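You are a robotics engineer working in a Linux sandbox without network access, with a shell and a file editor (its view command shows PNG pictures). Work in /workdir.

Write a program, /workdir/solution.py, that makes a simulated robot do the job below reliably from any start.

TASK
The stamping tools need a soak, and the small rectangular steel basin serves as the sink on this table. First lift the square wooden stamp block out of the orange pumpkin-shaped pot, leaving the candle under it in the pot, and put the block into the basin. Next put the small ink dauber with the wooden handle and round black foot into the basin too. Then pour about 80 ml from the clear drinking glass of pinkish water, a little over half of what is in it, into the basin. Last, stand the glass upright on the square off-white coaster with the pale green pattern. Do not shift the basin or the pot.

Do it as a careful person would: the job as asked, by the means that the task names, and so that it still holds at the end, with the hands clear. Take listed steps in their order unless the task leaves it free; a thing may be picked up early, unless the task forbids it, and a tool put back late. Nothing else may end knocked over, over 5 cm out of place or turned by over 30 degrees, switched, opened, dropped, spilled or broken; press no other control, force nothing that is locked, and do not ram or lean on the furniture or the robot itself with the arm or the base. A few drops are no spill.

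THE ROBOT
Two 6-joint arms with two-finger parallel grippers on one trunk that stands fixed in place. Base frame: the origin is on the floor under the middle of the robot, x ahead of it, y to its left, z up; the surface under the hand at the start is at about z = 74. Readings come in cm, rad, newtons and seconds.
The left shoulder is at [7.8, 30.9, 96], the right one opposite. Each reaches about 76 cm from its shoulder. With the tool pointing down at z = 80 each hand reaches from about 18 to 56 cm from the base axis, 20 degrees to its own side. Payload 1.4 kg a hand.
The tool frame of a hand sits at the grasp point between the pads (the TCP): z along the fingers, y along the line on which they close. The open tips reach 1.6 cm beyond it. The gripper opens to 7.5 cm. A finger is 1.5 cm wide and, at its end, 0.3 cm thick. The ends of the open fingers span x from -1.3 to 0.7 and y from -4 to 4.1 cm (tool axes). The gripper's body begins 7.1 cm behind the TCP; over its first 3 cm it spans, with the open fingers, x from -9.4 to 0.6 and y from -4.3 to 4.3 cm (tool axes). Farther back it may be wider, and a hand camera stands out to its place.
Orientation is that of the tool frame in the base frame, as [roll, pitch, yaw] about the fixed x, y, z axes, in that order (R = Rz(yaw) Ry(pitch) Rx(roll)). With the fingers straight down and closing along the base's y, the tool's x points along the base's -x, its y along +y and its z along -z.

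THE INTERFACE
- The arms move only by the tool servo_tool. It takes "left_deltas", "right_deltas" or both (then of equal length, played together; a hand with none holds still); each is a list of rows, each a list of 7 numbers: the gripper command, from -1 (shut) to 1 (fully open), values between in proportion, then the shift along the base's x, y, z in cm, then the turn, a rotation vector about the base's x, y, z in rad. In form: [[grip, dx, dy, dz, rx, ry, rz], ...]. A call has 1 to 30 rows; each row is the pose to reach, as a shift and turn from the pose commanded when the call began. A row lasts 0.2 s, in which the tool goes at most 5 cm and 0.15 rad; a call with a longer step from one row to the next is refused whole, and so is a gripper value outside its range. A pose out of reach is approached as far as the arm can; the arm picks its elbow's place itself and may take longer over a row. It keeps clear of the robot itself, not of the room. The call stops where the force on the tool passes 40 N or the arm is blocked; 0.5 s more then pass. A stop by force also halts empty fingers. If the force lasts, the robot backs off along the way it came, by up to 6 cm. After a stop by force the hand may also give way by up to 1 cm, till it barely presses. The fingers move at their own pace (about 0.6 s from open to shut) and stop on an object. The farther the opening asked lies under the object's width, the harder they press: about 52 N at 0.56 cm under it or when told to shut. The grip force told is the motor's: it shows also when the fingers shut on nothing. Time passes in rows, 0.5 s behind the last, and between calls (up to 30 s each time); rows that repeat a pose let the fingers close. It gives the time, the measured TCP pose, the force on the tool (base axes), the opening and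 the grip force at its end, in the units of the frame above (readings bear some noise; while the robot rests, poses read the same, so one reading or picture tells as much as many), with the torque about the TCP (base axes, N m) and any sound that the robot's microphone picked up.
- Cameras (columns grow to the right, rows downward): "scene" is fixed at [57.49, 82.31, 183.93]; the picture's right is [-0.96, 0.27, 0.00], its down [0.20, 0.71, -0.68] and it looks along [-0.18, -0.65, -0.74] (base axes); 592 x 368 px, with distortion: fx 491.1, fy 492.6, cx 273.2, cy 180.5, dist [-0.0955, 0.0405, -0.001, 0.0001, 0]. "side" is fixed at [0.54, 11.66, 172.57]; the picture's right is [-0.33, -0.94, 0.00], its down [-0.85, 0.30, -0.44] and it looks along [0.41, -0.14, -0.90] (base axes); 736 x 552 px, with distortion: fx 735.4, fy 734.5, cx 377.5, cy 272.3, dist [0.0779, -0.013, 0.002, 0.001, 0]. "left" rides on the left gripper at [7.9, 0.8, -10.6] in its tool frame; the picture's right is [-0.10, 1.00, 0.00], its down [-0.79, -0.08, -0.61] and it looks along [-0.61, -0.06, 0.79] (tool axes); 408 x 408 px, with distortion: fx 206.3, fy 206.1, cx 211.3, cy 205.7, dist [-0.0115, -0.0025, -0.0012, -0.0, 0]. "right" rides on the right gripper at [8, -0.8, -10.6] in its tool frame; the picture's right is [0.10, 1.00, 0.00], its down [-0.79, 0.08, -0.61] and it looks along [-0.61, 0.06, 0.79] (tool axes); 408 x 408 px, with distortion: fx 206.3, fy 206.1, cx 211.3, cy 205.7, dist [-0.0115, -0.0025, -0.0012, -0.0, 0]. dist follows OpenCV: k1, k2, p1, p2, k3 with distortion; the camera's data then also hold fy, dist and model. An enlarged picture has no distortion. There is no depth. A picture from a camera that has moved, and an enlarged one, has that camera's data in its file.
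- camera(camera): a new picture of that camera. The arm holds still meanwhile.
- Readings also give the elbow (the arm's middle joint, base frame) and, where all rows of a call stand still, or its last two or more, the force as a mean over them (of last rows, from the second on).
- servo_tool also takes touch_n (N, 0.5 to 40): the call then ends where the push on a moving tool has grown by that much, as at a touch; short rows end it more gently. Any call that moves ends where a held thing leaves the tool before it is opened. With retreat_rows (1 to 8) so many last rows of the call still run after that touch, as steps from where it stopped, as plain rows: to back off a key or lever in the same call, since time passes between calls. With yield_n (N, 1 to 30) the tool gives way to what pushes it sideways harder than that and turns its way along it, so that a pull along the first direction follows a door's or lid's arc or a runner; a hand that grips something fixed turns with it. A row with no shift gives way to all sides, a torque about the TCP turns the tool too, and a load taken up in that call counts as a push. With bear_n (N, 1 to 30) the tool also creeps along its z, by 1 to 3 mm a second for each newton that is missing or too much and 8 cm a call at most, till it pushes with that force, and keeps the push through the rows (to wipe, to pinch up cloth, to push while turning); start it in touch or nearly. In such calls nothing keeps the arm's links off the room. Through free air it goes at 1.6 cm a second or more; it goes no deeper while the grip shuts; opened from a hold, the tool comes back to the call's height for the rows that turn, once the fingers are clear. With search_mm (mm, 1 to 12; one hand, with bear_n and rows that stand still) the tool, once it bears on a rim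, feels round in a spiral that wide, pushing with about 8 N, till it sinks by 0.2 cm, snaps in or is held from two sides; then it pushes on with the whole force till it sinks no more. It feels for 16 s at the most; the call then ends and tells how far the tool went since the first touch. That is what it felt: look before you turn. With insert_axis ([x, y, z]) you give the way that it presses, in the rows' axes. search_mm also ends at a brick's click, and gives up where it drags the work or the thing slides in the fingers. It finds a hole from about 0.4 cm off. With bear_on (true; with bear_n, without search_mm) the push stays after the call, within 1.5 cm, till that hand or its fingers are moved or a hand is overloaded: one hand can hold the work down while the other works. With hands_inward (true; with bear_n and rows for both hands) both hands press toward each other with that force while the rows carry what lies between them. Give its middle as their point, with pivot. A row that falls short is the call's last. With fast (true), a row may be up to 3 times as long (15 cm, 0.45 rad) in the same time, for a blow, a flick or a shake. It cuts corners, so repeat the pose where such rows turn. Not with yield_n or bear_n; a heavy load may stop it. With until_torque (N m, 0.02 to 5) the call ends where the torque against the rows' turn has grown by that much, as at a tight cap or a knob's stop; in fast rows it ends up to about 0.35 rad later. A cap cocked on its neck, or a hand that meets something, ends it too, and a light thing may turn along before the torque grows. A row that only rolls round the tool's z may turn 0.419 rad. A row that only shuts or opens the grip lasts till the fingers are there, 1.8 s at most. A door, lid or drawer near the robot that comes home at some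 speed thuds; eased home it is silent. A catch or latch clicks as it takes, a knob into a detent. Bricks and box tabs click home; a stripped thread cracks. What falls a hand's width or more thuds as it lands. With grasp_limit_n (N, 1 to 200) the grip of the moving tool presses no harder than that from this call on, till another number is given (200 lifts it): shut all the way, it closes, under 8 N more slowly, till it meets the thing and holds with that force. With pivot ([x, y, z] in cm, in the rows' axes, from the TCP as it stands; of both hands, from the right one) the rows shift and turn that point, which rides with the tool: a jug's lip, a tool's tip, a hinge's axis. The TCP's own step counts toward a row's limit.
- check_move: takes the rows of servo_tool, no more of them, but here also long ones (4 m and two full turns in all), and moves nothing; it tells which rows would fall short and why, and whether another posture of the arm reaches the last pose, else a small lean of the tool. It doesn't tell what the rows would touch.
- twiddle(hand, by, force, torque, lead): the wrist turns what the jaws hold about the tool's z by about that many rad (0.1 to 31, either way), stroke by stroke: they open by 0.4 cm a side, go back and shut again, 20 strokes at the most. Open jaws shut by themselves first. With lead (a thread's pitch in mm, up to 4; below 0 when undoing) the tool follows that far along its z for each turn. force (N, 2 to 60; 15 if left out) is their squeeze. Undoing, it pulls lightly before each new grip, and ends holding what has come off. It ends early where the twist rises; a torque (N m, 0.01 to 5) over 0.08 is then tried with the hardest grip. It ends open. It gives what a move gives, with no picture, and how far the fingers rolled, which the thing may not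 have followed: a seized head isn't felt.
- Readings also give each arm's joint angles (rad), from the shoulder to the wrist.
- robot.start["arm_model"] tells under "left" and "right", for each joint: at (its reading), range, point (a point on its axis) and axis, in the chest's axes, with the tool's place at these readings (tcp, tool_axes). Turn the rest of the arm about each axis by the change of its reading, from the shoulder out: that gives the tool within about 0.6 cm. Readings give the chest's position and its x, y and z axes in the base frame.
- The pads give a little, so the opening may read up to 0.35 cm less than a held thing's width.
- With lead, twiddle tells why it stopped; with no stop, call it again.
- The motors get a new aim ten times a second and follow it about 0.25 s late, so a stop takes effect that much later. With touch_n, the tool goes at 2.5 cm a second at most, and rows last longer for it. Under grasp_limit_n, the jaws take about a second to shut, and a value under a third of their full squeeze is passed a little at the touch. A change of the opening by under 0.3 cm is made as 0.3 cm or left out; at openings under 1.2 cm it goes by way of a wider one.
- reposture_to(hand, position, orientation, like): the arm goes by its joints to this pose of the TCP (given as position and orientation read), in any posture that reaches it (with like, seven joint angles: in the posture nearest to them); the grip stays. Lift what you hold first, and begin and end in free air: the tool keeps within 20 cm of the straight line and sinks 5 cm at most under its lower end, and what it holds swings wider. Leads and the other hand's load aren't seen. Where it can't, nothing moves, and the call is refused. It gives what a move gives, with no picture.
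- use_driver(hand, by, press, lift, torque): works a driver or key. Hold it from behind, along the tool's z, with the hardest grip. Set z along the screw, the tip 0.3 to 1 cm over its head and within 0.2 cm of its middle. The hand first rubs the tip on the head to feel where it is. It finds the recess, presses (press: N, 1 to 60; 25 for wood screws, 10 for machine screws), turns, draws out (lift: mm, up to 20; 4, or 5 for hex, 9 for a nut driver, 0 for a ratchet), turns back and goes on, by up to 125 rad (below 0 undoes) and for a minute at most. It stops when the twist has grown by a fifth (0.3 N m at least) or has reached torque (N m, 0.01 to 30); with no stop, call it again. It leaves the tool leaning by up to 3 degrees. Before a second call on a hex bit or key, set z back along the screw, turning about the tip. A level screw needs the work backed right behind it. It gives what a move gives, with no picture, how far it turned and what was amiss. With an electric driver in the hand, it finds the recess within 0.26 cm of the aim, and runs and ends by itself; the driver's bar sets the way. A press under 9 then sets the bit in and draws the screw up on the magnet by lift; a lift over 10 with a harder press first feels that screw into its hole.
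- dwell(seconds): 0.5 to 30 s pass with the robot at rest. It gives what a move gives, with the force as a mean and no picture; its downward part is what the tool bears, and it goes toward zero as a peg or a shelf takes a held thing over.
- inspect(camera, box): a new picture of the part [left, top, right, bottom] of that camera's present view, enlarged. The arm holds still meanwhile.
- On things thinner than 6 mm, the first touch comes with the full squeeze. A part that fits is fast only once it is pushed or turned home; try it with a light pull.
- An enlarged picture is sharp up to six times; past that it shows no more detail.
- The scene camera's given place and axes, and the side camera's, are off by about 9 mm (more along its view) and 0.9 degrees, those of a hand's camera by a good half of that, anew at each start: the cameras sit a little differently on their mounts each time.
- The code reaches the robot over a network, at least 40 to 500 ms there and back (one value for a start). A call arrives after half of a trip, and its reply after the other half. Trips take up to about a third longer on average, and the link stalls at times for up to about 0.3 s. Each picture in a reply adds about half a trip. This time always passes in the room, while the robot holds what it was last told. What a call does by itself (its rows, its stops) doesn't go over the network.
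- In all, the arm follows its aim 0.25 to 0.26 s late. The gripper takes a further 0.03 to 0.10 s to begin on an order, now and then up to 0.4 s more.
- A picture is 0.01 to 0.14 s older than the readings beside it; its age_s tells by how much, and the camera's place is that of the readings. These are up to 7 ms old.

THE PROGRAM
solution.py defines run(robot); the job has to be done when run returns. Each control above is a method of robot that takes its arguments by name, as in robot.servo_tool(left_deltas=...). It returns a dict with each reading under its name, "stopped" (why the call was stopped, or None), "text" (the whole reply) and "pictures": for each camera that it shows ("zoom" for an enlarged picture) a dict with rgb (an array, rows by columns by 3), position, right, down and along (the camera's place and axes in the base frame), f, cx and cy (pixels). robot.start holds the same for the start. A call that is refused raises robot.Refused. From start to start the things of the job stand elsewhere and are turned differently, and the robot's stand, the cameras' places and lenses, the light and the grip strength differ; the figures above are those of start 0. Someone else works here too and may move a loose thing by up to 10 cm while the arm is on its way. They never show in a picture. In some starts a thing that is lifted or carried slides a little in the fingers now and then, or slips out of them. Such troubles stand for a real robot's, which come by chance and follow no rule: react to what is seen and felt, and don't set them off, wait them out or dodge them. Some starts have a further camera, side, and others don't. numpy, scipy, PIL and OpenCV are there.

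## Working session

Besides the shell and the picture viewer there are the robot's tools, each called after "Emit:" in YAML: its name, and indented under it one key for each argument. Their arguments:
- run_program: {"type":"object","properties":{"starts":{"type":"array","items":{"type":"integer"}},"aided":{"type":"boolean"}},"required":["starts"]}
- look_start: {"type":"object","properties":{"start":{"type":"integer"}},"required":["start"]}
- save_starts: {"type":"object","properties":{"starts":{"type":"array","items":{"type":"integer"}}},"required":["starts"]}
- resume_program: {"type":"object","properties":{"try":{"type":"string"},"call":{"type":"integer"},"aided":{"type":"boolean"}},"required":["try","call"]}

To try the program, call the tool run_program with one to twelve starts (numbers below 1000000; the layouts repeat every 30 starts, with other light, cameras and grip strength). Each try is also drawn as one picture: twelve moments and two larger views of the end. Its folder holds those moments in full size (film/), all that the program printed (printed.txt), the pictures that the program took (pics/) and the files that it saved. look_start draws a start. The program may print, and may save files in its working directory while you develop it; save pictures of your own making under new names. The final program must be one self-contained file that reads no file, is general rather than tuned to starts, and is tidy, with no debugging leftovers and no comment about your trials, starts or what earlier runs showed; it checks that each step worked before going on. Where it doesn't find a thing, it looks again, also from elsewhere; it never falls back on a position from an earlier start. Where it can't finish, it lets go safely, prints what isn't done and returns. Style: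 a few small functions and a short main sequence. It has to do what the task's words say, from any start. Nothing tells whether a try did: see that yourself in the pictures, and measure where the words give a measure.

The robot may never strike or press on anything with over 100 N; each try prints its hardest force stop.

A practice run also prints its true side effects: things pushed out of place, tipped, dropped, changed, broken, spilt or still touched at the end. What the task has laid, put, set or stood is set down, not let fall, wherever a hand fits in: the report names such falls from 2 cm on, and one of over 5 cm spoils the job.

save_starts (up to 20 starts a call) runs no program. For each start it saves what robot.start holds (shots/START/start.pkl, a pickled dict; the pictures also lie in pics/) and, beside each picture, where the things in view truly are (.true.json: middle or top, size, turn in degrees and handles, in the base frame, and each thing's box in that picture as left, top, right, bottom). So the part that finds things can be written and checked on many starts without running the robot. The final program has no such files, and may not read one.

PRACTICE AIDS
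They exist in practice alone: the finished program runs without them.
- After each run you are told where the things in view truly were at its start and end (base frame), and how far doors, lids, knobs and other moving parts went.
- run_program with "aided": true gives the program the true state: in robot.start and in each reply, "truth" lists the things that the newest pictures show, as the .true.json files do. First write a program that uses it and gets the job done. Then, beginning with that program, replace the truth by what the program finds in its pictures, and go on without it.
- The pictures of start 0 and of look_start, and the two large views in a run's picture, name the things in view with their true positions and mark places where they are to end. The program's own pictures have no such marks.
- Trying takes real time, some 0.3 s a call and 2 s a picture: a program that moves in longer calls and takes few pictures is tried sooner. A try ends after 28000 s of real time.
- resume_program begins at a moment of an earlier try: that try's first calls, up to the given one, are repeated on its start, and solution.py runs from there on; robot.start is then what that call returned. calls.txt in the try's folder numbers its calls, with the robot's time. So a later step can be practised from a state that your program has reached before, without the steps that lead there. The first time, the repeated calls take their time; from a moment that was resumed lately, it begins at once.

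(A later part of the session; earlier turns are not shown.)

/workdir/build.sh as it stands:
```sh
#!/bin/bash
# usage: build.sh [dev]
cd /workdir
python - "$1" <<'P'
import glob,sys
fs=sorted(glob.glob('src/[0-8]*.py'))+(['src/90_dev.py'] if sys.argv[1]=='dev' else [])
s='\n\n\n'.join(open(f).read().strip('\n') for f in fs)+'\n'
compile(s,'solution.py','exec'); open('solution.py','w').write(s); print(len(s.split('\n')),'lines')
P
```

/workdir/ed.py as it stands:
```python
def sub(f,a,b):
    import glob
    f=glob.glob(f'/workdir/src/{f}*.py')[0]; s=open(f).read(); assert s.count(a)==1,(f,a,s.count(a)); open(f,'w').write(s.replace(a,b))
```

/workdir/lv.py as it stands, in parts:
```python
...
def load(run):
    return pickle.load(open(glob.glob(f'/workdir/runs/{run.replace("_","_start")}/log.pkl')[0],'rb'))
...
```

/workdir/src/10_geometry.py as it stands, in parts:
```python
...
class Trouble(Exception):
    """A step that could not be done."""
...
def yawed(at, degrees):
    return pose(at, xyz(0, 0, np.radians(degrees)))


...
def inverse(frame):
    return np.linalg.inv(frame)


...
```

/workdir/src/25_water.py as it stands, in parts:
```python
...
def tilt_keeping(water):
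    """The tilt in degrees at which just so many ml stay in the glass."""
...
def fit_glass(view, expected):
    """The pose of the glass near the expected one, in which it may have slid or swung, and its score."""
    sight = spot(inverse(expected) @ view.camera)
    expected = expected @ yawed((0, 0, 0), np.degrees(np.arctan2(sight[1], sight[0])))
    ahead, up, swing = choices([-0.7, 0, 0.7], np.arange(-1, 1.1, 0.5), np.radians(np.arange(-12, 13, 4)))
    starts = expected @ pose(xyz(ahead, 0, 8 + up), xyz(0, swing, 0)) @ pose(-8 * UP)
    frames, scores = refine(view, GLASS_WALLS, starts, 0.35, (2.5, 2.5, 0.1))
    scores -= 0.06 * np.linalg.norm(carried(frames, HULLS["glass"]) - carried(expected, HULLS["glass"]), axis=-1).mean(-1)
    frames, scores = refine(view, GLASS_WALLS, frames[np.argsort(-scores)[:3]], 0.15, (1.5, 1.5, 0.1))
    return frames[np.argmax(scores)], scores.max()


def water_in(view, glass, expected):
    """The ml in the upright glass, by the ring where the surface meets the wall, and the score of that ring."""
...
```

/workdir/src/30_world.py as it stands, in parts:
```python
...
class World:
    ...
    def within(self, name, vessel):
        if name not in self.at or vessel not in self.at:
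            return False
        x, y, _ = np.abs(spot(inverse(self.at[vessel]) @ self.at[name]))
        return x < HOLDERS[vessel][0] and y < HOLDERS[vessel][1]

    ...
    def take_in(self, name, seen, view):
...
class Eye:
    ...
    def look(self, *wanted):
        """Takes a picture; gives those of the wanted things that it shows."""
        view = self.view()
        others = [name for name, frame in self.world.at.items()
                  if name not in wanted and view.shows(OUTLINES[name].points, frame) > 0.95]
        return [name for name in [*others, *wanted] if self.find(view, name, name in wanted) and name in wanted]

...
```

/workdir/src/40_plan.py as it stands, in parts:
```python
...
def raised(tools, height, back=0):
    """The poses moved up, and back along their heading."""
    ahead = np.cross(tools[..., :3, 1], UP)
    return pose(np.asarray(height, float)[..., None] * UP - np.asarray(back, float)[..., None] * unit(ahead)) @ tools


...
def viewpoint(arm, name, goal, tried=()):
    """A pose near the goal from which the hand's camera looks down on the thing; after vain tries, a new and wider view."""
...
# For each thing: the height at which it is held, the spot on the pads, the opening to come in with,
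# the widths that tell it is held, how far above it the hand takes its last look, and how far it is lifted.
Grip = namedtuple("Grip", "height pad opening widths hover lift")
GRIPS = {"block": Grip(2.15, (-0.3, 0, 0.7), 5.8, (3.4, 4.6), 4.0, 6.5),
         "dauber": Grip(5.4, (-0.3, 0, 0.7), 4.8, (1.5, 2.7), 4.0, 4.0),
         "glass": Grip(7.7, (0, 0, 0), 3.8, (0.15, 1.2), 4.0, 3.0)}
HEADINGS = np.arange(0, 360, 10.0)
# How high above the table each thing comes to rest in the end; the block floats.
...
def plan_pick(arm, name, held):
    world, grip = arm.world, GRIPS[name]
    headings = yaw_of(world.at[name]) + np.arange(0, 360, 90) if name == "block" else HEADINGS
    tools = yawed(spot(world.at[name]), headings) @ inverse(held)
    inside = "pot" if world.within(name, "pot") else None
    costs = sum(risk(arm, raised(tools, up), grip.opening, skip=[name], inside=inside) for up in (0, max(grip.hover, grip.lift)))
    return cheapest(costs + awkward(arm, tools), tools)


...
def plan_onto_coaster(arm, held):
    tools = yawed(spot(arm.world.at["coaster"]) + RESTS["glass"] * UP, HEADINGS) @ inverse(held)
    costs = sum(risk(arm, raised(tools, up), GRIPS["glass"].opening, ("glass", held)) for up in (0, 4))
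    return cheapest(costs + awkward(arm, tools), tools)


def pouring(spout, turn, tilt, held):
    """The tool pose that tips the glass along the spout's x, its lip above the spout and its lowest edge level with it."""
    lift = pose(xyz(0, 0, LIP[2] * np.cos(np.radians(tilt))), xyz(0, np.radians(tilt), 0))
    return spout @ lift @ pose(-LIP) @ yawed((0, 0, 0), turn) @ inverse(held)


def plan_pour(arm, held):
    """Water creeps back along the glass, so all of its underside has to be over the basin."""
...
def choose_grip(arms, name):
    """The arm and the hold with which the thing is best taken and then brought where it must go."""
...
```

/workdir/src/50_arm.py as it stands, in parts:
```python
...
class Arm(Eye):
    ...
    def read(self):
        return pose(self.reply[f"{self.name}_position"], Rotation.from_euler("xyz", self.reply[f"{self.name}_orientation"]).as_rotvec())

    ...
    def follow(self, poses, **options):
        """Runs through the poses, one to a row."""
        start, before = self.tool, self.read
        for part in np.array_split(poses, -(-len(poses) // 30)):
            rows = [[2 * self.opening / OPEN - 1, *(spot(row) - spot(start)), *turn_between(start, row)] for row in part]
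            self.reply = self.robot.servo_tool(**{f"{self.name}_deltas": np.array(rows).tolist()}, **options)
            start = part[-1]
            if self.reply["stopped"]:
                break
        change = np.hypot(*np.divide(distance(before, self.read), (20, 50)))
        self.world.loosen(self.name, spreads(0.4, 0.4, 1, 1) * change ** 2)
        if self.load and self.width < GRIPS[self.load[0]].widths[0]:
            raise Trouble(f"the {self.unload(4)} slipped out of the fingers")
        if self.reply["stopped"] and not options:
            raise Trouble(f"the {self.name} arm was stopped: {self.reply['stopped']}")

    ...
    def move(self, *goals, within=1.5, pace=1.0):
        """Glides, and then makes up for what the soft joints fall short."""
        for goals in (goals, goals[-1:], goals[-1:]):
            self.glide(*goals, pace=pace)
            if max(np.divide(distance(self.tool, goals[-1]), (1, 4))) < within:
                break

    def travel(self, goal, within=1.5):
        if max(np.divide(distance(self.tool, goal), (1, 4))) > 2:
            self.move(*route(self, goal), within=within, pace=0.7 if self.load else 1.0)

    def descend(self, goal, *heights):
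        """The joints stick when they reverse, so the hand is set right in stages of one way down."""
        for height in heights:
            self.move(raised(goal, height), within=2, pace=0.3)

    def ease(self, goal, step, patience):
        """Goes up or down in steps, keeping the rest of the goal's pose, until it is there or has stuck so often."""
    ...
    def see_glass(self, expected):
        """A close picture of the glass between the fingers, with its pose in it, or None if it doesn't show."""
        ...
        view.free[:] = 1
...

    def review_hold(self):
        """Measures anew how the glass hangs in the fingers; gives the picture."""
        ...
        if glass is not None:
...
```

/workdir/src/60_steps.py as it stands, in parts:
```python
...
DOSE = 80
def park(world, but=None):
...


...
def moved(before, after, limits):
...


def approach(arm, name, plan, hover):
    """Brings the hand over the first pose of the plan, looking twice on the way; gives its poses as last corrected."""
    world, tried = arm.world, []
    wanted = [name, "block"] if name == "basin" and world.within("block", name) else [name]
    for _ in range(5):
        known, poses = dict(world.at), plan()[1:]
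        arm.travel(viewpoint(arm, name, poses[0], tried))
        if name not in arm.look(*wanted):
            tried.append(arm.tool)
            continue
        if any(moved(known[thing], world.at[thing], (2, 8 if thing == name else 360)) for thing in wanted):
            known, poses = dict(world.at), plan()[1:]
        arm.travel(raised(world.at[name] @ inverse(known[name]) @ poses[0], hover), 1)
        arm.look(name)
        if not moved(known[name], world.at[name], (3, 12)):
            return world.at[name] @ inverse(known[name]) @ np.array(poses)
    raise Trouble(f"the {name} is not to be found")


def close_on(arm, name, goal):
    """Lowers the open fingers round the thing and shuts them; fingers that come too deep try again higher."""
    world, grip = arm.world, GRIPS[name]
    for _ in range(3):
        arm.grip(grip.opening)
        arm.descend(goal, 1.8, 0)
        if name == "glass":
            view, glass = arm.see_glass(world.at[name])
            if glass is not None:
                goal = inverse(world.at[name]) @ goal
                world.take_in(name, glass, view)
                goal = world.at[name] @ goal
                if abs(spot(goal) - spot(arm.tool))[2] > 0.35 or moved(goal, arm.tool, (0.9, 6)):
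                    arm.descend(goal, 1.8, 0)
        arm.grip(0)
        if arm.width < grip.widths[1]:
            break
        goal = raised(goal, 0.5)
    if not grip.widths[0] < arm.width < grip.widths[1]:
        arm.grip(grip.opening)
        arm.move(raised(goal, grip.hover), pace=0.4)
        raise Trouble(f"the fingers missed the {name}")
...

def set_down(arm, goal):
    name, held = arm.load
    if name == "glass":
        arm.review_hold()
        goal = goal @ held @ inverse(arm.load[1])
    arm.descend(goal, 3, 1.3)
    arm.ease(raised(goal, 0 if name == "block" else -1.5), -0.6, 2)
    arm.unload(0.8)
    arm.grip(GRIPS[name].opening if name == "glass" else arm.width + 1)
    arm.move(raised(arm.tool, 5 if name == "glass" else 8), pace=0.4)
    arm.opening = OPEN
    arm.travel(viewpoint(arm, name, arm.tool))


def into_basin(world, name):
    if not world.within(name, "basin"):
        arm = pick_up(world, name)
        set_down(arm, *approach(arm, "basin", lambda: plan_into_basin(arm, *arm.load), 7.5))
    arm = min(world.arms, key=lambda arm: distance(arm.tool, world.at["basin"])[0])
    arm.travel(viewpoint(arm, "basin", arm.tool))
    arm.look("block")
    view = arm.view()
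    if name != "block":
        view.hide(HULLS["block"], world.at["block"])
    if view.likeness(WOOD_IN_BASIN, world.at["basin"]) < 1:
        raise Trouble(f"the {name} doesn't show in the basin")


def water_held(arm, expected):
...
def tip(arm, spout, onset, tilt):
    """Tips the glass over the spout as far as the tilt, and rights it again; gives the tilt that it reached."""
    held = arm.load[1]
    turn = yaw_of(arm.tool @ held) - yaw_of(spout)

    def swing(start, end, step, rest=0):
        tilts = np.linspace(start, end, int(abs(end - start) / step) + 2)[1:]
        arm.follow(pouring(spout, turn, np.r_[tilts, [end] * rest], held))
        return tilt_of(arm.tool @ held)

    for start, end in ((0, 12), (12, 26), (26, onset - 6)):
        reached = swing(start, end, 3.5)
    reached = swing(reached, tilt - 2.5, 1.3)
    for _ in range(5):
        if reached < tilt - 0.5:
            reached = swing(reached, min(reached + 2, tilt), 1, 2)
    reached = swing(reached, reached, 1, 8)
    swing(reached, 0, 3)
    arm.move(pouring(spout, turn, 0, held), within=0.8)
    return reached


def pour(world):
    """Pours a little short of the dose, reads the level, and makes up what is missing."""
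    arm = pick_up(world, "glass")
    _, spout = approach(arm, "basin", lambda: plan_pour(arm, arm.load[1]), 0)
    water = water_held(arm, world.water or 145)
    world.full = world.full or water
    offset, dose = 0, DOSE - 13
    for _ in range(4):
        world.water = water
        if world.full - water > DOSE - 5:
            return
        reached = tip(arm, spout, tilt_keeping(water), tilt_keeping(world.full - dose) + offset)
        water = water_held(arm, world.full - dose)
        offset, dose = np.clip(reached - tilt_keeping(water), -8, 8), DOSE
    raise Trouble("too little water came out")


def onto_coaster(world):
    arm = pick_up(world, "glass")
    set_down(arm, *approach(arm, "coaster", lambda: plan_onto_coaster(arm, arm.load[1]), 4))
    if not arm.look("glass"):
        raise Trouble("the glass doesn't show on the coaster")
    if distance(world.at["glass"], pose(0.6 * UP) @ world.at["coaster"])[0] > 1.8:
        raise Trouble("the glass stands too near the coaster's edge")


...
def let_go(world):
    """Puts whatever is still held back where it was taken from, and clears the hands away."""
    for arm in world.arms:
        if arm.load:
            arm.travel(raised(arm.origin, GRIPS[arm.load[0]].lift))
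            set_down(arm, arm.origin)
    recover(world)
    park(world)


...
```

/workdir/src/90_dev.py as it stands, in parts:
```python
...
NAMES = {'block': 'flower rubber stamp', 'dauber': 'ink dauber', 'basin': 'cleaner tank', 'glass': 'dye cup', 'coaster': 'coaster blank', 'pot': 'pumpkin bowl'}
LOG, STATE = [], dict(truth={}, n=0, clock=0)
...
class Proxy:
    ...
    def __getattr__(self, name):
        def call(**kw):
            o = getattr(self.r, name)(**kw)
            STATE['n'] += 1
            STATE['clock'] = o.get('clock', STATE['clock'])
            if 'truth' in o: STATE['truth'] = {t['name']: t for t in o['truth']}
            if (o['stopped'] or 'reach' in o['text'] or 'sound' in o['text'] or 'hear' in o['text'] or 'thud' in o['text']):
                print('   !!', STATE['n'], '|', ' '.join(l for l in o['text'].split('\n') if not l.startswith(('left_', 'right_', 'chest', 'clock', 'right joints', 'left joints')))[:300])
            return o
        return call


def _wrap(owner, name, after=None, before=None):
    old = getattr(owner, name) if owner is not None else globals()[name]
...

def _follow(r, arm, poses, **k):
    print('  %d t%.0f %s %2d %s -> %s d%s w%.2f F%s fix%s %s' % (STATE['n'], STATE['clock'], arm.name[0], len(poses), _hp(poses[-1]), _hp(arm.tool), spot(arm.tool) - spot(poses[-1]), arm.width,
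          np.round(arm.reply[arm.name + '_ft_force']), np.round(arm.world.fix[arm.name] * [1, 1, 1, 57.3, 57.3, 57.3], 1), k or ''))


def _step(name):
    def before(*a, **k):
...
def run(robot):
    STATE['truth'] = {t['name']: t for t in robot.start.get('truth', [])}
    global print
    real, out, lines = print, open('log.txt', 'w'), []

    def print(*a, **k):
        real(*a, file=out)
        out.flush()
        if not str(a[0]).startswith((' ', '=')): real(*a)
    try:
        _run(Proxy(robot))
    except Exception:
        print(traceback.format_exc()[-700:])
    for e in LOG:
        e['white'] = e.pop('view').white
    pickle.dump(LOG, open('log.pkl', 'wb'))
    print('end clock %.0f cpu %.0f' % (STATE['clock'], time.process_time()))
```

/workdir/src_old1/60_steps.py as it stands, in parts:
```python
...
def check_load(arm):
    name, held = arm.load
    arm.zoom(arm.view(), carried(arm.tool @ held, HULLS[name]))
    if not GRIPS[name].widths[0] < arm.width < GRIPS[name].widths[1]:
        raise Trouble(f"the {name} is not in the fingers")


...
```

```bash
cd /workdir && cp -r src src_old2 && python - <<'P'
from ed import sub
sub('25','''    expected = expected @ yawed((0, 0, 0), np.degrees(np.arctan2(sight[1], sight[0])))
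''','''    spin = yawed((0, 0, 0), np.degrees(np.arctan2(sight[1], sight[0])))
    expected = expected @ spin
''')
sub('25','''    return frames[np.argmax(scores)], scores.max()


def water_in''','''    return frames[np.argmax(scores)] @ inverse(spin), scores.max()


def water_in''')
sub('40','''# the widths that tell it is held, how far above it the hand takes its last look, and how far it is lifted.
Grip = namedtuple("Grip", "height pad opening widths hover lift")
GRIPS = {"block": Grip(2.15, (-0.3, 0, 0.7), 5.8, (3.4, 4.6), 4.0, 6.5),
         "dauber": Grip(5.4, (-0.3, 0, 0.7), 4.8, (1.5, 2.7), 4.0, 4.0),
         "glass": Grip(7.7, (0, 0, 0), 3.8, (0.15, 1.2), 4.0, 3.0)}
''','''# the least and the greatest width of a good grip, and how far it is lifted.
Grip = namedtuple("Grip", "height pad opening least most lift")
GRIPS = {"block": Grip(2.15, (-0.3, 0, 0.7), 5.8, 3.4, 4.6, 6.5),
         "dauber": Grip(5.4, (-0.3, 0, 0.7), 4.8, 1.5, 2.7, 4.0),
         "glass": Grip(7.5, (0, 0, 0), 3.8, 0.5, 1.3, 3.0)}
# The glass's curved wall holds the fingers the farther apart, the deeper they sit on it.
EMPTY, LOOSE = 0.12, 0.35
HOVER = 4.0
''')
sub('40','max(grip.hover, grip.lift)','max(HOVER, grip.lift)')
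sub('40','GRIPS[name].widths[1]','GRIPS[name].most')
sub('50','self.width < GRIPS[self.load[0]].widths[0]','self.width < EMPTY')
s=open('src/60_steps.py').read()
a=s.index('def approach'); b=s.index('def set_down')
s=s[:a]+'''def approach(arm, name, plan, hover):
    """Brings the hand over the first pose of the plan, looking twice on the way; gives its poses as last corrected."""
    world, tried = arm.world, []
    wanted = [name] + [other for vessel in ("pot", "basin") if world.within("block", vessel)
                       for one, other in ((vessel, "block"), ("block", vessel)) if one == name]
    for _ in range(5):
        known, poses = dict(world.at), plan()[1:]
        arm.travel(viewpoint(arm, name, poses[0], tried))
        if name not in arm.look(*wanted):
            tried.append(arm.tool)
            continue
        if any(moved(known[thing], world.at[thing], (2, 8 if thing == name else 360)) for thing in wanted):
            known, poses = dict(world.at), plan()[1:]
        arm.travel(raised(world.at[name] @ inverse(known[name]) @ poses[0], hover), 1)
        arm.look(name)
        if not moved(known[name], world.at[name], (3, 12)):
            return world.at[name] @ inverse(known[name]) @ np.array(poses)
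    raise Trouble(f"the {name} is not to be found")


def close_on(arm, name, goal):
    """Lowers the open fingers round the thing and shuts them; their width tells whether they must sit higher or deeper."""
    world, grip = arm.world, GRIPS[name]
    for _ in range(3):
        arm.grip(grip.opening)
        arm.descend(goal, 1.8, 0)
        if name == "glass":
            view, glass = arm.see_glass(world.at[name])
            if glass is not None:
                goal = inverse(world.at[name]) @ goal
                world.take_in(name, glass, view)
                goal = world.at[name] @ goal
                if moved(goal, arm.tool, (0.9, 6)):
                    arm.descend(goal, 1.8, 0)
            arm.ease(goal, -0.4, 3)
        arm.grip(0)
        if grip.least < arm.width < grip.most:
            return
        if arm.width < EMPTY:
            break
        goal = raised(goal, 0.5 if arm.width > grip.most else -0.4)
    arm.grip(grip.opening)
    arm.move(raised(goal, HOVER), pace=0.4)
    raise Trouble(f"the fingers missed the {name}")


def pick_up(world, name):
    """Gives the arm that holds the thing, after taking it if none does."""
    for arm in world.arms:
        if arm.load:
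            return arm
    arm, held = choose_grip(world.arms, name)
    park(world, arm)
    close_on(arm, name, *approach(arm, name, lambda: plan_pick(arm, name, held), HOVER))
    arm.origin = world.at.pop(name)
    arm.load = name, inverse(arm.tool) @ arm.origin
    arm.ease(raised(arm.tool, GRIPS[name].lift), 0.9 if name == "glass" else 2.2, None)
    if name == "glass":
        arm.review_hold()
    return arm


'''+s[b:]
a=s.index('def into_basin')
s=s[:a]+'''def put_back(arm):
    goal = arm.origin @ inverse(arm.load[1])
    arm.travel(raised(goal, GRIPS[arm.load[0]].lift))
    set_down(arm, goal)


def check_pinch(arm):
    if arm.width < LOOSE:
        put_back(arm)
        raise Trouble("the glass slid in the fingers and has to be taken anew")


'''+s[a:]
open('src/60_steps.py','w').write(s)
sub('60','''    for start, end in ((0, 12), (12, 26), (26, onset - 6)):
''','''    arm.move(pouring(spout, turn, 0, held))
    for start, end in ((0, 12), (12, 26), (26, onset - 6)):
''')
sub('60','''    swing(reached, 0, 3)
    arm.move(''','''    swing(swing(reached, 20, 3), 0, 3)
    arm.move(''')
s=open('src/60_steps.py').read()
a=s.index('def pour('); b=s.index('def onto_coaster')
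s=s[:a]+'''def pour(world):
    """Pours a little short of the dose, reads the level, and makes up what is missing."""
    arm = pick_up(world, "glass")
    check_pinch(arm)
    _, spout = approach(arm, "basin", lambda: plan_pour(arm, arm.load[1]), 0)
    world.water = water_held(arm, world.water or 145)
    world.full = world.full or world.water
    offset, tips = -3, 0
    while world.full - world.water < DOSE - 5:
        check_pinch(arm)
        if (tips := tips + 1) > 5:
            raise Trouble("too little water comes out")
        reached = tip(arm, spout, tilt_keeping(world.water), tilt_keeping(world.full - DOSE) + offset)
        world.water = water_held(arm, min(world.water, world.full - DOSE + 10))
        offset = np.clip(reached - tilt_keeping(world.water), -8, 10)


'''+s[b:]
open('src/60_steps.py','w').write(s)
sub('60','''            arm.travel(raised(arm.origin, GRIPS[arm.load[0]].lift))
            set_down(arm, arm.origin)
''','''            put_back(arm)
''')
sub('60','''    for _ in range(4):
        try:''','''    for _ in range(5):
        try:''')
sub('60','plan_onto_coaster(arm, arm.load[1]), 4))','plan_onto_coaster(arm, arm.load[1]), HOVER))')
# dev: report moved things and the width history
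sub('90','''            if 'truth' in o: STATE['truth'] = {t['name']: t for t in o['truth']}
''','''            if 'truth' in o:
                STATE['truth'] = {t['name']: t for t in o['truth']}
                for k, t in STATE['truth'].items():
                    old = STATE.setdefault('was', {}).get(k)
                    if old is not None and k not in STATE.get('touched', ()) and np.linalg.norm(np.subtract(old, t['centre'])[:2]) > 1.2:
                        print('MOVED', k, STATE['n'], np.round(old, 1), np.round(t['centre'], 1))
                    STATE['was'][k] = t['centre']
''')
sub('90','''def _follow(r, arm, poses, **k):
''','''def _follow(r, arm, poses, **k):
    if arm.load:
        STATE.setdefault('touched', set()).add(NAMES[arm.load[0]])
        ws = STATE.setdefault('ws', [])
        if not ws or abs(ws[-1] - arm.width) > 0.05: ws.append(round(arm.width, 2))
''')
sub('90','''print('end clock %.0f cpu %.0f' % (STATE['clock'], time.process_time()))''','''print('end clock %.0f cpu %.0f widths' % (STATE['clock'], time.process_time()), STATE.get('ws'))''')
P
./build.sh dev && grep -n "widths\|hover" src/[0-8]*.py
```

```text
1312 lines
src/60_steps.py:42:def approach(arm, name, plan, hover):
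src/60_steps.py:55:        arm.travel(raised(world.at[name] @ inverse(known[name]) @ poses[0], hover), 1)
```

Emit:
run_program:
  starts: [12,14,15,16,17,18]
  aided: true

```text
start 12: the program ran to its end; ended at 274 s after 192 calls; force stops 0; side effects: none; picture: runs/014_start12/film.png
truly, at the start (base frame, cm): flower rubber stamp middle [42.0, 25.0, 82.7], turned 0.0 degrees; cleaner tank middle [47.5, 8.2, 77.0], turned -175.0 degrees; ink dauber middle [32.3, 1.3, 77.5], turned -33.0 degrees; dye cup middle [61.2, -25.1, 78.6], turned -145.0 degrees; coaster blank middle [37.9, -27.9, 74.3], turned -167.0 degrees; pumpkin bowl middle [42.0, 25.0, 79.8], turned 0.0 degrees; pillar candle middle [42.0, 25.0, 78.0], turned 0.0 degrees; folder wallet middle [63.8, 3.8, 116.7], turned -90.0 degrees; stamp set middle [64.8, -22.4, 119.1], turned -90.0 degrees
truly, at the end (base frame, cm): flower rubber stamp middle [47.9, 5.9, 76.9], turned 12.0 degrees; cleaner tank middle [47.5, 8.2, 77.0], turned -175.0 degrees; ink dauber middle [43.2, 5.8, 77.9], turned 4.0 degrees; dye cup middle [38.6, -28.8, 79.2], turned -50.0 degrees; coaster blank middle [37.9, -27.9, 74.3], turned -167.0 degrees; pumpkin bowl middle [42.0, 25.0, 79.8], turned 0.0 degrees; pillar candle middle [42.0, 25.0, 78.0], turned 0.0 degrees; stamp set middle [64.8, -35.2, 119.1], turned -90.0 degrees
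truly, parts that move: left paper tower top drawer slides from 0 (shut) to 270 (open) mm: 0 at the start, 0 to 0 on the way, 0 at the end; left paper tower fifth drawer slides from 0 (shut) to 270 (open) mm: 0 at the start, 0 to 0 on the way, 0 at the end; right paper tower top drawer slides from 0 (shut) to 270 (open) mm: 0 at the start, 0 to 0 on the way, 0 at the end; right paper tower sixth drawer slides from 0 (shut) to 270 (open) mm: 0 at the start, 0 to 0 on the way, 0 at the end; right paper tower fifth drawer slides from 0 (shut) to 270 (open) mm: 0 at the start, 0 to 0 on the way, 0 at the end; stamping platform lid turns from 0 (shut) to 125 (open) degrees: -0 at the start, -0 to -0 on the way, -0 at the end
MOVED stamp set 2 [ 64.8 -22.4 119.1] [ 64.8 -35.2 119.1]
MOVED stamp set 16 [ 64.8 -35.2 119.1] [77.3 45.9 85.9]
MOVED ribbon spool 20 [81.5 11.5 75.2] [73.  11.5 76. ]
MOVED ribbon spool 22 [73.  11.5 76. ] [81.5 11.5 75.2]
MOVED stamp set 22 [77.3 45.9 85.9] [74.7 45.9 85.9]
MOVED stamp set 25 [74.7 45.9 85.9] [ 64.8 -35.2 119.1]
MOVED stamp set 28 [ 64.8 -35.2 119.1] [74.7 45.9 85.9]
MOVED ribbon spool 30 [81.5 11.5 75.2] [73.  11.5 76. ]
MOVED stamp set 30 [74.7 45.9 85.9] [ 64.8 -35.2 119.1]
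MOVED stamp set 31 [ 64.8 -35.2 119.1] [ 64.8 -22.4 119.1]
MOVED ribbon spool 34 [73.  11.5 76. ] [81.5 11.5 75.2]
MOVED stamp set 49 [ 64.8 -22.4 119.1] [ 64.8 -35.2 119.1]
MOVED ribbon spool 49 [81.5 11.5 75.2] [73.  11.5 76. ]
MOVED stamp set 61 [ 64.8 -35.2 119.1] [ 64.8 -22.4 119.1]
MOVED ribbon spool 66 [73.  11.5 76. ] [81.5 11.5 75.2]
MOVED ribbon spool 70 [81.5 11.5 75.2] [73.  11.5 76. ]
MOVED ribbon spool 71 [73.  11.5 76. ] [81.5 11.5 75.2]
MOVED ribbon spool 77 [81.5 11.5 75.2] [73.  11.5 76. ]
MOVED ribbon spool 78 [73.  11.5 76. ] [81.5 11.5 75.2]
MOVED stamp set 80 [ 64.8 -22.4 119.1] [ 64.8 -35.2 119.1]
MOVED stamp set 85 [ 64.8 -35.2 119.1] [ 81.8 -35.2 118.2]
MOVED stamp set 105 [ 81.8 -35.2 118.2] [ 64.8 -22.4 119.1]
Setback: the glass slipped out of the fingers
MOVED stamp set 107 [ 64.8 -22.4 119.1] [ 81.8 -35.2 118.2]
MOVED stamp set 110 [ 81.8 -35.2 118.2] [ 84.8 -22.4 118.2]
MOVED stamp set 112 [ 84.8 -22.4 118.2] [ 64.8 -22.4 119.1]
MOVED stamp set 131 [ 64.8 -22.4 119.1] [ 64.8 -35.2 119.1]
MOVED ribbon spool 131 [81.5 11.5 75.2] [73.  11.5 76. ]
MOVED stamp set 133 [ 64.8 -35.2 119.1] [ 64.8 -22.4 119.1]
MOVED ribbon spool 137 [73.  11.5 76. ] [81.5 11.5 75.2]
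water 151 (0.89)
tilt 60.1 -> 61.4
water 89 (1.13)
tilt 65.3 -> 66.1
water 67 (1.08)
MOVED stamp set 170 [ 64.8 -22.4 119.1] [ 64.8 -35.2 119.1]
MOVED stamp set 175 [ 64.8 -35.2 119.1] [ 64.8 -22.4 119.1]
MOVED stamp set 183 [ 64.8 -22.4 119.1] [ 64.8 -35.2 119.1]
MOVED stamp set 188 [ 64.8 -35.2 119.1] [ 64.8 -22.4 119.1]
MOVED stamp set 189 [ 64.8 -22.4 119.1] [ 64.8 -54.8 119.1]
MOVED stamp set 192 [ 64.8 -54.8 119.1] [ 64.8 -35.2 119.1]
Done, with 84 ml poured.
end clock 274 cpu 63 widths [3.92, 2.16, 0.64, 1.04, 0.68, 0.6, 0.52]

start 14: the program ran to its end; ended at 275 s after 160 calls; force stops 0; side effects: none; picture: runs/014_start14/film.png
truly, at the start (base frame, cm): flower rubber stamp middle [42.0, 20.0, 82.7], turned 0.0 degrees; cleaner tank middle [52.6, 1.2, 77.0], turned -12.0 degrees; ink dauber middle [38.9, -7.6, 77.5], turned 150.0 degrees; dye cup middle [54.5, -15.3, 78.6], turned -71.0 degrees; coaster blank middle [35.2, -17.2, 74.3], turned -168.0 degrees; pumpkin bowl middle [42.0, 20.0, 79.8], turned 0.0 degrees; pillar candle middle [42.0, 20.0, 78.0], turned 0.0 degrees; folder wallet middle [63.8, -1.2, 116.7], turned -90.0 degrees; stamp set middle [64.8, -27.4, 119.1], turned -90.0 degrees; right paper tower top drawer middle [45.7, -25.3, 61.2], slid to 0.0 (shut 0.0, open 27.0)
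truly, at the end (base frame, cm): flower rubber stamp middle [47.2, -0.2, 76.9], turned -13.0 degrees; cleaner tank middle [52.6, 1.2, 77.0], turned -12.0 degrees; ink dauber middle [54.7, 1.6, 77.9], turned 128.0 degrees; dye cup middle [36.3, -16.8, 79.2], turned -21.0 degrees; coaster blank middle [35.2, -17.2, 74.3], turned -168.0 degrees; pumpkin bowl middle [42.0, 20.0, 79.8], turned 0.0 degrees; pillar candle middle [42.0, 20.0, 78.0], turned 0.0 degrees; stamp set middle [64.8, -27.4, 119.1], turned -90.0 degrees
truly, parts that move: right paper tower top drawer slides from 0 (shut) to 270 (open) mm: 0 at the start, 0 to 0 on the way, 0 at the end; left paper tower top drawer slides from 0 (shut) to 270 (open) mm: 0 at the start, 0 to 0 on the way, 0 at the end; left paper tower fifth drawer slides from 0 (shut) to 270 (open) mm: 0 at the start, 0 to 0 on the way, 0 at the end; right paper tower sixth drawer slides from 0 (shut) to 270 (open) mm: 0 at the start, 0 to 0 on the way, 0 at the end; right paper tower fifth drawer slides from 0 (shut) to 270 (open) mm: 0 at the start, 0 to 0 on the way, 0 at the end
MOVED stamp set 14 [ 64.8 -27.4 119.1] [77.3 40.9 85.9]
MOVED ribbon spool 22 [73.   6.5 76. ] [81.5  6.5 75.2]
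MOVED ribbon spool 25 [81.5  6.5 75.2] [73.   6.5 76. ]
MOVED stamp set 25 [77.3 40.9 85.9] [ 64.8 -40.2 119.1]
MOVED stamp set 26 [ 64.8 -40.2 119.1] [77.3 40.9 85.9]
MOVED ribbon spool 28 [73.   6.5 76. ] [81.5  6.5 75.2]
MOVED stamp set 40 [77.3 40.9 85.9] [ 64.8 -40.2 119.1]
MOVED stamp set 45 [ 64.8 -40.2 119.1] [ 64.8 -27.4 119.1]
MOVED ribbon spool 49 [81.5  6.5 75.2] [73.   6.5 76. ]
MOVED ribbon spool 109 [73.   6.5 76. ] [81.5  6.5 75.2]
water 143 (1.11)
tilt 61.9 -> 62.6
water 70 (1.01)
tilt 64.2 -> 64.9
water 65 (0.95)
MOVED ribbon spool 150 [81.5  6.5 75.2] [73.   6.5 76. ]
Done, with 78 ml poured.
end clock 275 cpu 56 widths [3.91, 2.22, 0.62]

start 15: the program ran to its end; ended at 366 s after 188 calls; force stops 0; side effects: none; picture: runs/014_start15/film.png
truly, at the start (base frame, cm): flower rubber stamp middle [42.0, 20.0, 82.7], turned 0.0 degrees; cleaner tank middle [54.9, -0.9, 77.0], turned 12.0 degrees; ink dauber middle [40.6, 0.0, 77.5], turned -155.0 degrees; dye cup middle [61.1, -23.2, 78.6], turned -72.0 degrees; coaster blank middle [45.7, -31.5, 74.3], turned -128.0 degrees; pumpkin bowl middle [42.0, 20.0, 79.8], turned 0.0 degrees; pillar candle middle [42.0, 20.0, 78.0], turned 0.0 degrees; folder wallet middle [63.8, -1.2, 116.7], turned -90.0 degrees; stamp set middle [64.8, -27.4, 119.1], turned -90.0 degrees; right paper tower top drawer middle [45.7, -25.3, 61.2], slid to 0.0 (shut 0.0, open 27.0)
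truly, at the end (base frame, cm): flower rubber stamp middle [50.6, 0.3, 76.9], turned -1.0 degrees; cleaner tank middle [55.0, -0.9, 77.0], turned 12.0 degrees; ink dauber middle [56.5, -1.0, 76.8], turned -131.0 degrees; dye cup middle [46.7, -30.8, 79.2], turned -11.0 degrees; coaster blank middle [45.7, -31.5, 74.3], turned -128.0 degrees; pumpkin bowl middle [42.0, 20.0, 79.8], turned 0.0 degrees; pillar candle middle [42.0, 20.0, 78.0], turned 0.0 degrees; stamp set middle [64.8, -40.2, 119.1], turned -90.0 degrees; stamp set middle [64.8, -27.4, 119.1], turned -90.0 degrees
truly, parts that move: right paper tower top drawer slides from 0 (shut) to 270 (open) mm: 0 at the start, 0 to 0 on the way, 0 at the end; left paper tower top drawer slides from 0 (shut) to 270 (open) mm: 0 at the start, 0 to 0 on the way, 0 at the end; left paper tower fifth drawer slides from 0 (shut) to 270 (open) mm: 0 at the start, 0 to 0 on the way, 0 at the end; right paper tower sixth drawer slides from 0 (shut) to 270 (open) mm: 0 at the start, 0 to 0 on the way, 0 at the end; stamping platform lid turns from 0 (shut) to 125 (open) degrees: -0 at the start, -0 to -0 on the way, -0 at the end
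MOVED stamp set 12 [ 64.8 -27.4 119.1] [ 64.8 -40.2 119.1]
MOVED stamp set 14 [ 64.8 -40.2 119.1] [79.9 40.9 85.9]
MOVED ribbon spool 15 [73.   6.5 76. ] [81.5  6.5 75.2]
MOVED stamp set 15 [79.9 40.9 85.9] [77.3 40.9 85.9]
MOVED ribbon spool 16 [81.5  6.5 75.2] [73.   6.5 76. ]
MOVED stamp set 20 [77.3 40.9 85.9] [ 64.8 -40.2 119.1]
MOVED ribbon spool 22 [73.   6.5 76. ] [81.5  6.5 75.2]
MOVED stamp set 26 [ 64.8 -40.2 119.1] [74.7 40.9 85.9]
MOVED ribbon spool 27 [81.5  6.5 75.2] [73.   6.5 76. ]
MOVED stamp set 27 [74.7 40.9 85.9] [ 64.8 -40.2 119.1]
MOVED ribbon spool 31 [73.   6.5 76. ] [81.5  6.5 75.2]
MOVED ribbon spool 43 [81.5  6.5 75.2] [73.   6.5 76. ]
MOVED stamp set 43 [ 64.8 -40.2 119.1] [ 64.8 -27.4 119.1]
MOVED ribbon spool 48 [73.   6.5 76. ] [81.5  6.5 75.2]
MOVED ribbon spool 60 [81.5  6.5 75.2] [73.   6.5 76. ]
MOVED ribbon spool 64 [73.   6.5 76. ] [81.5  6.5 75.2]
MOVED stamp set 82 [ 64.8 -27.4 119.1] [ 81.8 -27.4 118.2]
MOVED stamp set 86 [ 81.8 -27.4 118.2] [ 64.8 -27.4 119.1]
MOVED ribbon spool 91 [81.5  6.5 75.2] [73.   6.5 76. ]
MOVED stamp set 107 [ 64.8 -27.4 119.1] [ 64.8 -40.2 119.1]
MOVED stamp set 108 [ 64.8 -40.2 119.1] [ 64.8 -27.4 119.1]
MOVED ribbon spool 113 [73.   6.5 76. ] [81.5  6.5 75.2]
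water 146 (1.22)
Setback: the right arm was stopped: stopped in row 12 (right hand): the arm was blocked; the commanded pose is now the measured one
MOVED ribbon spool 125 [81.5  6.5 75.2] [73.   6.5 76. ]
MOVED ribbon spool 131 [73.   6.5 76. ] [81.5  6.5 75.2]
water 96 (1.27)
tilt 61.2 -> 61.8
water 73 (1.18)
tilt 63.3 -> 63.5
water 60 (1.10)
MOVED stamp set 165 [ 64.8 -27.4 119.1] [ 64.8 -40.2 119.1]
MOVED stamp set 167 [ 64.8 -40.2 119.1] [ 64.8 -27.4 119.1]
MOVED stamp set 185 [ 64.8 -27.4 119.1] [ 64.8 -40.2 119.1]
MOVED stamp set 188 [ 64.8 -40.2 119.1] [ 64.8 -27.4 119.1]
Done, with 86 ml poured.
end clock 366 cpu 60 widths [3.92, 2.2, 0.68]

start 16: the program ran to its end; ended at 262 s after 132 calls; force stops 0; side effects: none; picture: runs/014_start16/film.png
truly, at the start (base frame, cm): flower rubber stamp middle [42.0, 25.0, 82.7], turned 0.0 degrees; cleaner tank middle [48.0, 8.6, 77.0], turned 177.0 degrees; ink dauber middle [41.6, -5.1, 77.5], turned -53.0 degrees; dye cup middle [56.7, -24.7, 78.6], turned 9.0 degrees; coaster blank middle [38.7, -22.9, 74.3], turned -67.0 degrees; pumpkin bowl middle [42.0, 25.0, 79.8], turned 0.0 degrees; pillar candle middle [42.0, 25.0, 78.0], turned 0.0 degrees; stamp set middle [64.8, -22.4, 119.1], turned -90.0 degrees; folder wallet middle [63.8, 3.8, 116.7], turned -90.0 degrees; right paper tower top drawer middle [45.7, -20.3, 61.2], slid to 0.0 (shut 0.0, open 27.0); stamp set middle [64.8, -35.2, 119.1], turned -90.0 degrees
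truly, at the end (base frame, cm): flower rubber stamp middle [65.1, -16.7, 75.2], turned 2.0 degrees; cleaner tank middle [48.0, 8.6, 77.0], turned 177.0 degrees; ink dauber middle [64.2, -8.3, 75.5], turned 7.0 degrees; dye cup middle [56.7, -24.7, 78.6], turned 9.0 degrees; coaster blank middle [38.7, -22.9, 74.3], turned -67.0 degrees; pumpkin bowl middle [43.1, 23.8, 79.8], turned 19.0 degrees; pillar candle middle [43.2, 23.8, 78.0], turned 19.0 degrees; stamp set middle [64.8, -35.2, 119.1], turned -90.0 degrees; stamp set middle [64.8, -22.4, 119.1], turned -90.0 degrees; stamp set middle [64.8, -54.8, 119.1], turned -90.0 degrees
truly, parts that move: right paper tower top drawer slides from 0 (shut) to 270 (open) mm: 0 at the start, 0 to 0 on the way, 0 at the end; left paper tower top drawer slides from 0 (shut) to 270 (open) mm: 0 at the start, 0 to 0 on the way, 0 at the end; right paper tower sixth drawer slides from 0 (shut) to 270 (open) mm: 0 at the start, 0 to 0 on the way, 0 at the end
MOVED stamp set 15 [ 64.8 -35.2 119.1] [74.7 45.9 85.9]
MOVED stamp set 19 [74.7 45.9 85.9] [79.9 45.9 85.9]
Setback: the fingers missed the block
MOVED flower rubber stamp 41 [42.7 24.5 82.8] [42.9 23.1 82.7]
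MOVED pillar candle 41 [42.5 24.8 78. ] [43.2 23.8 78. ]
Setback: the fingers missed the block
MOVED stamp set 61 [79.9 45.9 85.9] [ 64.8 -22.4 119.1]
MOVED stamp set 62 [ 64.8 -22.4 119.1] [ 64.8 -35.2 119.1]
MOVED stamp set 66 [ 64.8 -35.2 119.1] [ 64.8 -22.4 119.1]
MOVED stamp set 81 [ 64.8 -22.4 119.1] [ 64.8 -35.2 119.1]
MOVED stamp set 83 [ 64.8 -35.2 119.1] [ 81.8 -22.4 118.2]
MOVED stamp set 86 [ 81.8 -22.4 118.2] [ 64.8 -54.8 119.1]
MOVED stamp set 87 [ 64.8 -54.8 119.1] [ 64.8 -35.2 119.1]
MOVED stamp set 94 [ 64.8 -35.2 119.1] [ 64.8 -22.4 119.1]
MOVED ribbon spool 95 [73.  11.5 76. ] [81.5 11.5 75.2]
MOVED stamp set 95 [ 64.8 -22.4 119.1] [ 64.8 -54.8 119.1]
MOVED ribbon spool 97 [81.5 11.5 75.2] [73.  11.5 76. ]
MOVED stamp set 98 [ 64.8 -54.8 119.1] [ 64.8 -35.2 119.1]
MOVED stamp set 99 [ 64.8 -35.2 119.1] [ 64.8 -22.4 119.1]
MOVED stamp set 102 [ 64.8 -22.4 119.1] [ 81.8 -22.4 118.2]
MOVED stamp set 105 [ 81.8 -22.4 118.2] [ 64.8 -35.2 119.1]
MOVED stamp set 108 [ 64.8 -35.2 119.1] [ 64.8 -22.4 119.1]
MOVED ribbon spool 115 [73.  11.5 76. ] [81.5 11.5 75.2]
MOVED ribbon spool 119 [81.5 11.5 75.2] [73.  11.5 76. ]
MOVED stamp set 120 [ 64.8 -22.4 119.1] [ 81.8 -22.4 118.2]
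MOVED stamp set 121 [ 81.8 -22.4 118.2] [ 64.8 -35.2 119.1]
Setback: the dauber doesn't show in the basin
Setback: the dauber doesn't show in the basin
Setback: the dauber doesn't show in the basin
Setback: the dauber doesn't show in the basin
Setback: the dauber doesn't show in the basin
MOVED stamp set 132 [ 64.8 -35.2 119.1] [ 64.8 -54.8 119.1]
Not done: the dauber into the basin, the pouring, the glass onto the coaster.
end clock 262 cpu 67 widths [3.88, 2.24]

start 17: the program ran to its end; ended at 284 s after 166 calls; force stops 0; side effects: none; picture: runs/014_start17/film.png
truly, at the start (base frame, cm): flower rubber stamp middle [42.0, 15.0, 82.7], turned 0.0 degrees; cleaner tank middle [51.7, -10.3, 77.0], turned -179.0 degrees; ink dauber middle [38.9, -7.7, 77.5], turned 87.0 degrees; dye cup middle [49.9, -23.9, 78.6], turned 138.0 degrees; coaster blank middle [33.4, -34.4, 74.3], turned -72.0 degrees; pumpkin bowl middle [42.0, 15.0, 79.8], turned 0.0 degrees; pillar candle middle [42.0, 15.0, 78.0], turned 0.0 degrees; stamp set middle [64.8, -32.4, 119.1], turned -90.0 degrees; folder wallet middle [63.8, -6.2, 116.7], turned -90.0 degrees; right paper tower top drawer middle [45.7, -30.3, 61.2], slid to 0.0 (shut 0.0, open 27.0); stamp set middle [64.8, -45.2, 119.1], turned -90.0 degrees
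truly, at the end (base frame, cm): flower rubber stamp middle [49.4, -12.1, 76.9], turned -51.0 degrees; cleaner tank middle [51.7, -10.3, 77.0], turned -179.0 degrees; ink dauber middle [55.6, -9.4, 77.9], turned 74.0 degrees; dye cup middle [33.7, -34.1, 79.2], turned 174.0 degrees; coaster blank middle [33.4, -34.4, 74.3], turned -72.0 degrees; pumpkin bowl middle [42.0, 15.0, 79.8], turned 0.0 degrees; pillar candle middle [42.0, 15.0, 78.0], turned 0.0 degrees; stamp set middle [64.8, -45.2, 119.1], turned -90.0 degrees; stamp set middle [64.8, -32.4, 119.1], turned -90.0 degrees
truly, parts that move: right paper tower top drawer slides from 0 (shut) to 270 (open) mm: 0 at the start, 0 to 0 on the way, 0 at the end; left paper tower top drawer slides from 0 (shut) to 270 (open) mm: 0 at the start, 0 to 0 on the way, 0 at the end; left paper tower fifth drawer slides from 0 (shut) to 270 (open) mm: 0 at the start, 0 to 0 on the way, 0 at the end; right paper tower sixth drawer slides from 0 (shut) to 270 (open) mm: 0 at the start, 0 to 0 on the way, 0 at the end; right paper tower fifth drawer slides from 0 (shut) to 270 (open) mm: 0 at the start, 0 to 0 on the way, 0 at the end; stamping platform lid turns from 0 (shut) to 125 (open) degrees: -0 at the start, -0 to -0 on the way, -0 at the end
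MOVED stamp set 2 [ 64.8 -45.2 119.1] [ 64.8 -32.4 119.1]
MOVED stamp set 14 [ 64.8 -32.4 119.1] [79.9 35.9 85.9]
MOVED stamp set 18 [79.9 35.9 85.9] [77.3 35.9 85.9]
MOVED stamp set 22 [77.3 35.9 85.9] [79.9 35.9 85.9]
MOVED stamp set 26 [79.9 35.9 85.9] [77.3 35.9 85.9]
MOVED stamp set 28 [77.3 35.9 85.9] [ 64.8 -32.4 119.1]
MOVED stamp set 83 [ 64.8 -32.4 119.1] [ 64.8 -45.2 119.1]
MOVED stamp set 86 [ 64.8 -45.2 119.1] [ 64.8 -32.4 119.1]
MOVED ribbon spool 112 [73.   1.5 76. ] [81.5  1.5 75.2]
water 146 (1.05)
MOVED ribbon spool 119 [81.5  1.5 75.2] [73.   1.5 76. ]
MOVED ribbon spool 120 [73.   1.5 76. ] [81.5  1.5 75.2]
MOVED ribbon spool 123 [81.5  1.5 75.2] [73.   1.5 76. ]
MOVED ribbon spool 125 [73.   1.5 76. ] [81.5  1.5 75.2]
tilt 61.2 -> 61.5
water 91 (1.30)
MOVED ribbon spool 131 [81.5  1.5 75.2] [73.   1.5 76. ]
MOVED ribbon spool 133 [73.   1.5 76. ] [81.5  1.5 75.2]
MOVED ribbon spool 140 [81.5  1.5 75.2] [73.   1.5 76. ]
MOVED ribbon spool 142 [73.   1.5 76. ] [81.5  1.5 75.2]
tilt 66.8 -> 65.7
water 65 (1.15)
MOVED stamp set 150 [ 64.8 -32.4 119.1] [ 64.8 -45.2 119.1]
MOVED stamp set 166 [ 64.8 -45.2 119.1] [ 64.8 -32.4 119.1]
Done, with 81 ml poured.
end clock 284 cpu 58 widths [3.9, 2.24, 0.9, 0.83]

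start 18: the program ran to its end; ended at 269 s after 164 calls; force stops 0; side effects: none; picture: runs/014_start18/film.png
truly, at the start (base frame, cm): flower rubber stamp middle [47.0, 20.0, 82.7], turned 0.0 degrees; cleaner tank middle [55.0, 1.1, 77.0], turned 158.0 degrees; ink dauber middle [42.0, 4.8, 77.5], turned 58.0 degrees; dye cup middle [58.5, -13.3, 78.6], turned 47.0 degrees; coaster blank middle [39.9, -27.4, 74.3], turned -77.0 degrees; pumpkin bowl middle [47.0, 20.0, 79.8], turned 0.0 degrees; pillar candle middle [47.0, 20.0, 78.0], turned 0.0 degrees; folder wallet middle [68.8, -1.2, 116.7], turned -90.0 degrees
truly, at the end (base frame, cm): flower rubber stamp middle [51.8, 4.4, 76.9], turned -67.0 degrees; cleaner tank middle [55.0, 1.1, 77.0], turned 158.0 degrees; ink dauber middle [56.1, -1.3, 76.8], turned 105.0 degrees; dye cup middle [40.7, -27.6, 79.2], turned 40.0 degrees; coaster blank middle [39.9, -27.4, 74.3], turned -78.0 degrees; pumpkin bowl middle [47.0, 20.0, 79.8], turned 0.0 degrees; pillar candle middle [47.0, 20.0, 78.0], turned 0.0 degrees
truly, parts that move: left paper tower top drawer slides from 0 (shut) to 270 (open) mm: 0 at the start, 0 to 0 on the way, 0 at the end; left paper tower fifth drawer slides from 0 (shut) to 270 (open) mm: 0 at the start, 0 to 0 on the way, 0 at the end; right paper tower top drawer slides from 0 (shut) to 270 (open) mm: 0 at the start, 0 to 0 on the way, 0 at the end; stamping platform lid turns from 0 (shut) to 125 (open) degrees: -0 at the start, -0 to -0 on the way, -0 at the end
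MOVED stamp set 16 [ 69.8 -27.4 119.1] [82.3 40.9 85.9]
MOVED stamp set 17 [82.3 40.9 85.9] [79.7 40.9 85.9]
MOVED paper pad 31 [49.9 19.2 49.9] [ 49.9 -25.4  61.6]
MOVED paper pad 37 [ 49.9 -25.4  61.6] [49.9 19.2 49.9]
MOVED paper pad 41 [49.9 19.2 49.9] [ 49.9 -25.4  61.6]
MOVED ribbon spool 43 [78.   6.5 76. ] [86.5  6.5 75.2]
MOVED ribbon spool 45 [86.5  6.5 75.2] [78.   6.5 76. ]
MOVED ribbon spool 46 [78.   6.5 76. ] [86.5  6.5 75.2]
MOVED ribbon spool 51 [86.5  6.5 75.2] [78.   6.5 76. ]
MOVED stamp set 64 [79.7 40.9 85.9] [ 69.8 -27.4 119.1]
MOVED ribbon spool 68 [78.   6.5 76. ] [86.5  6.5 75.2]
MOVED ribbon spool 82 [86.5  6.5 75.2] [78.   6.5 76. ]
MOVED ribbon spool 113 [78.   6.5 76. ] [86.5  6.5 75.2]
water 141 (1.24)
tilt 62.3 -> 62.9
water 80 (1.21)
tilt 67.1 -> 67.5
water 57 (1.08)
MOVED stamp set 160 [ 69.8 -27.4 119.1] [ 69.8 -40.2 119.1]
Done, with 84 ml poured.
end clock 269 cpu 58 widths [3.9, 2.23, 0.56]
```

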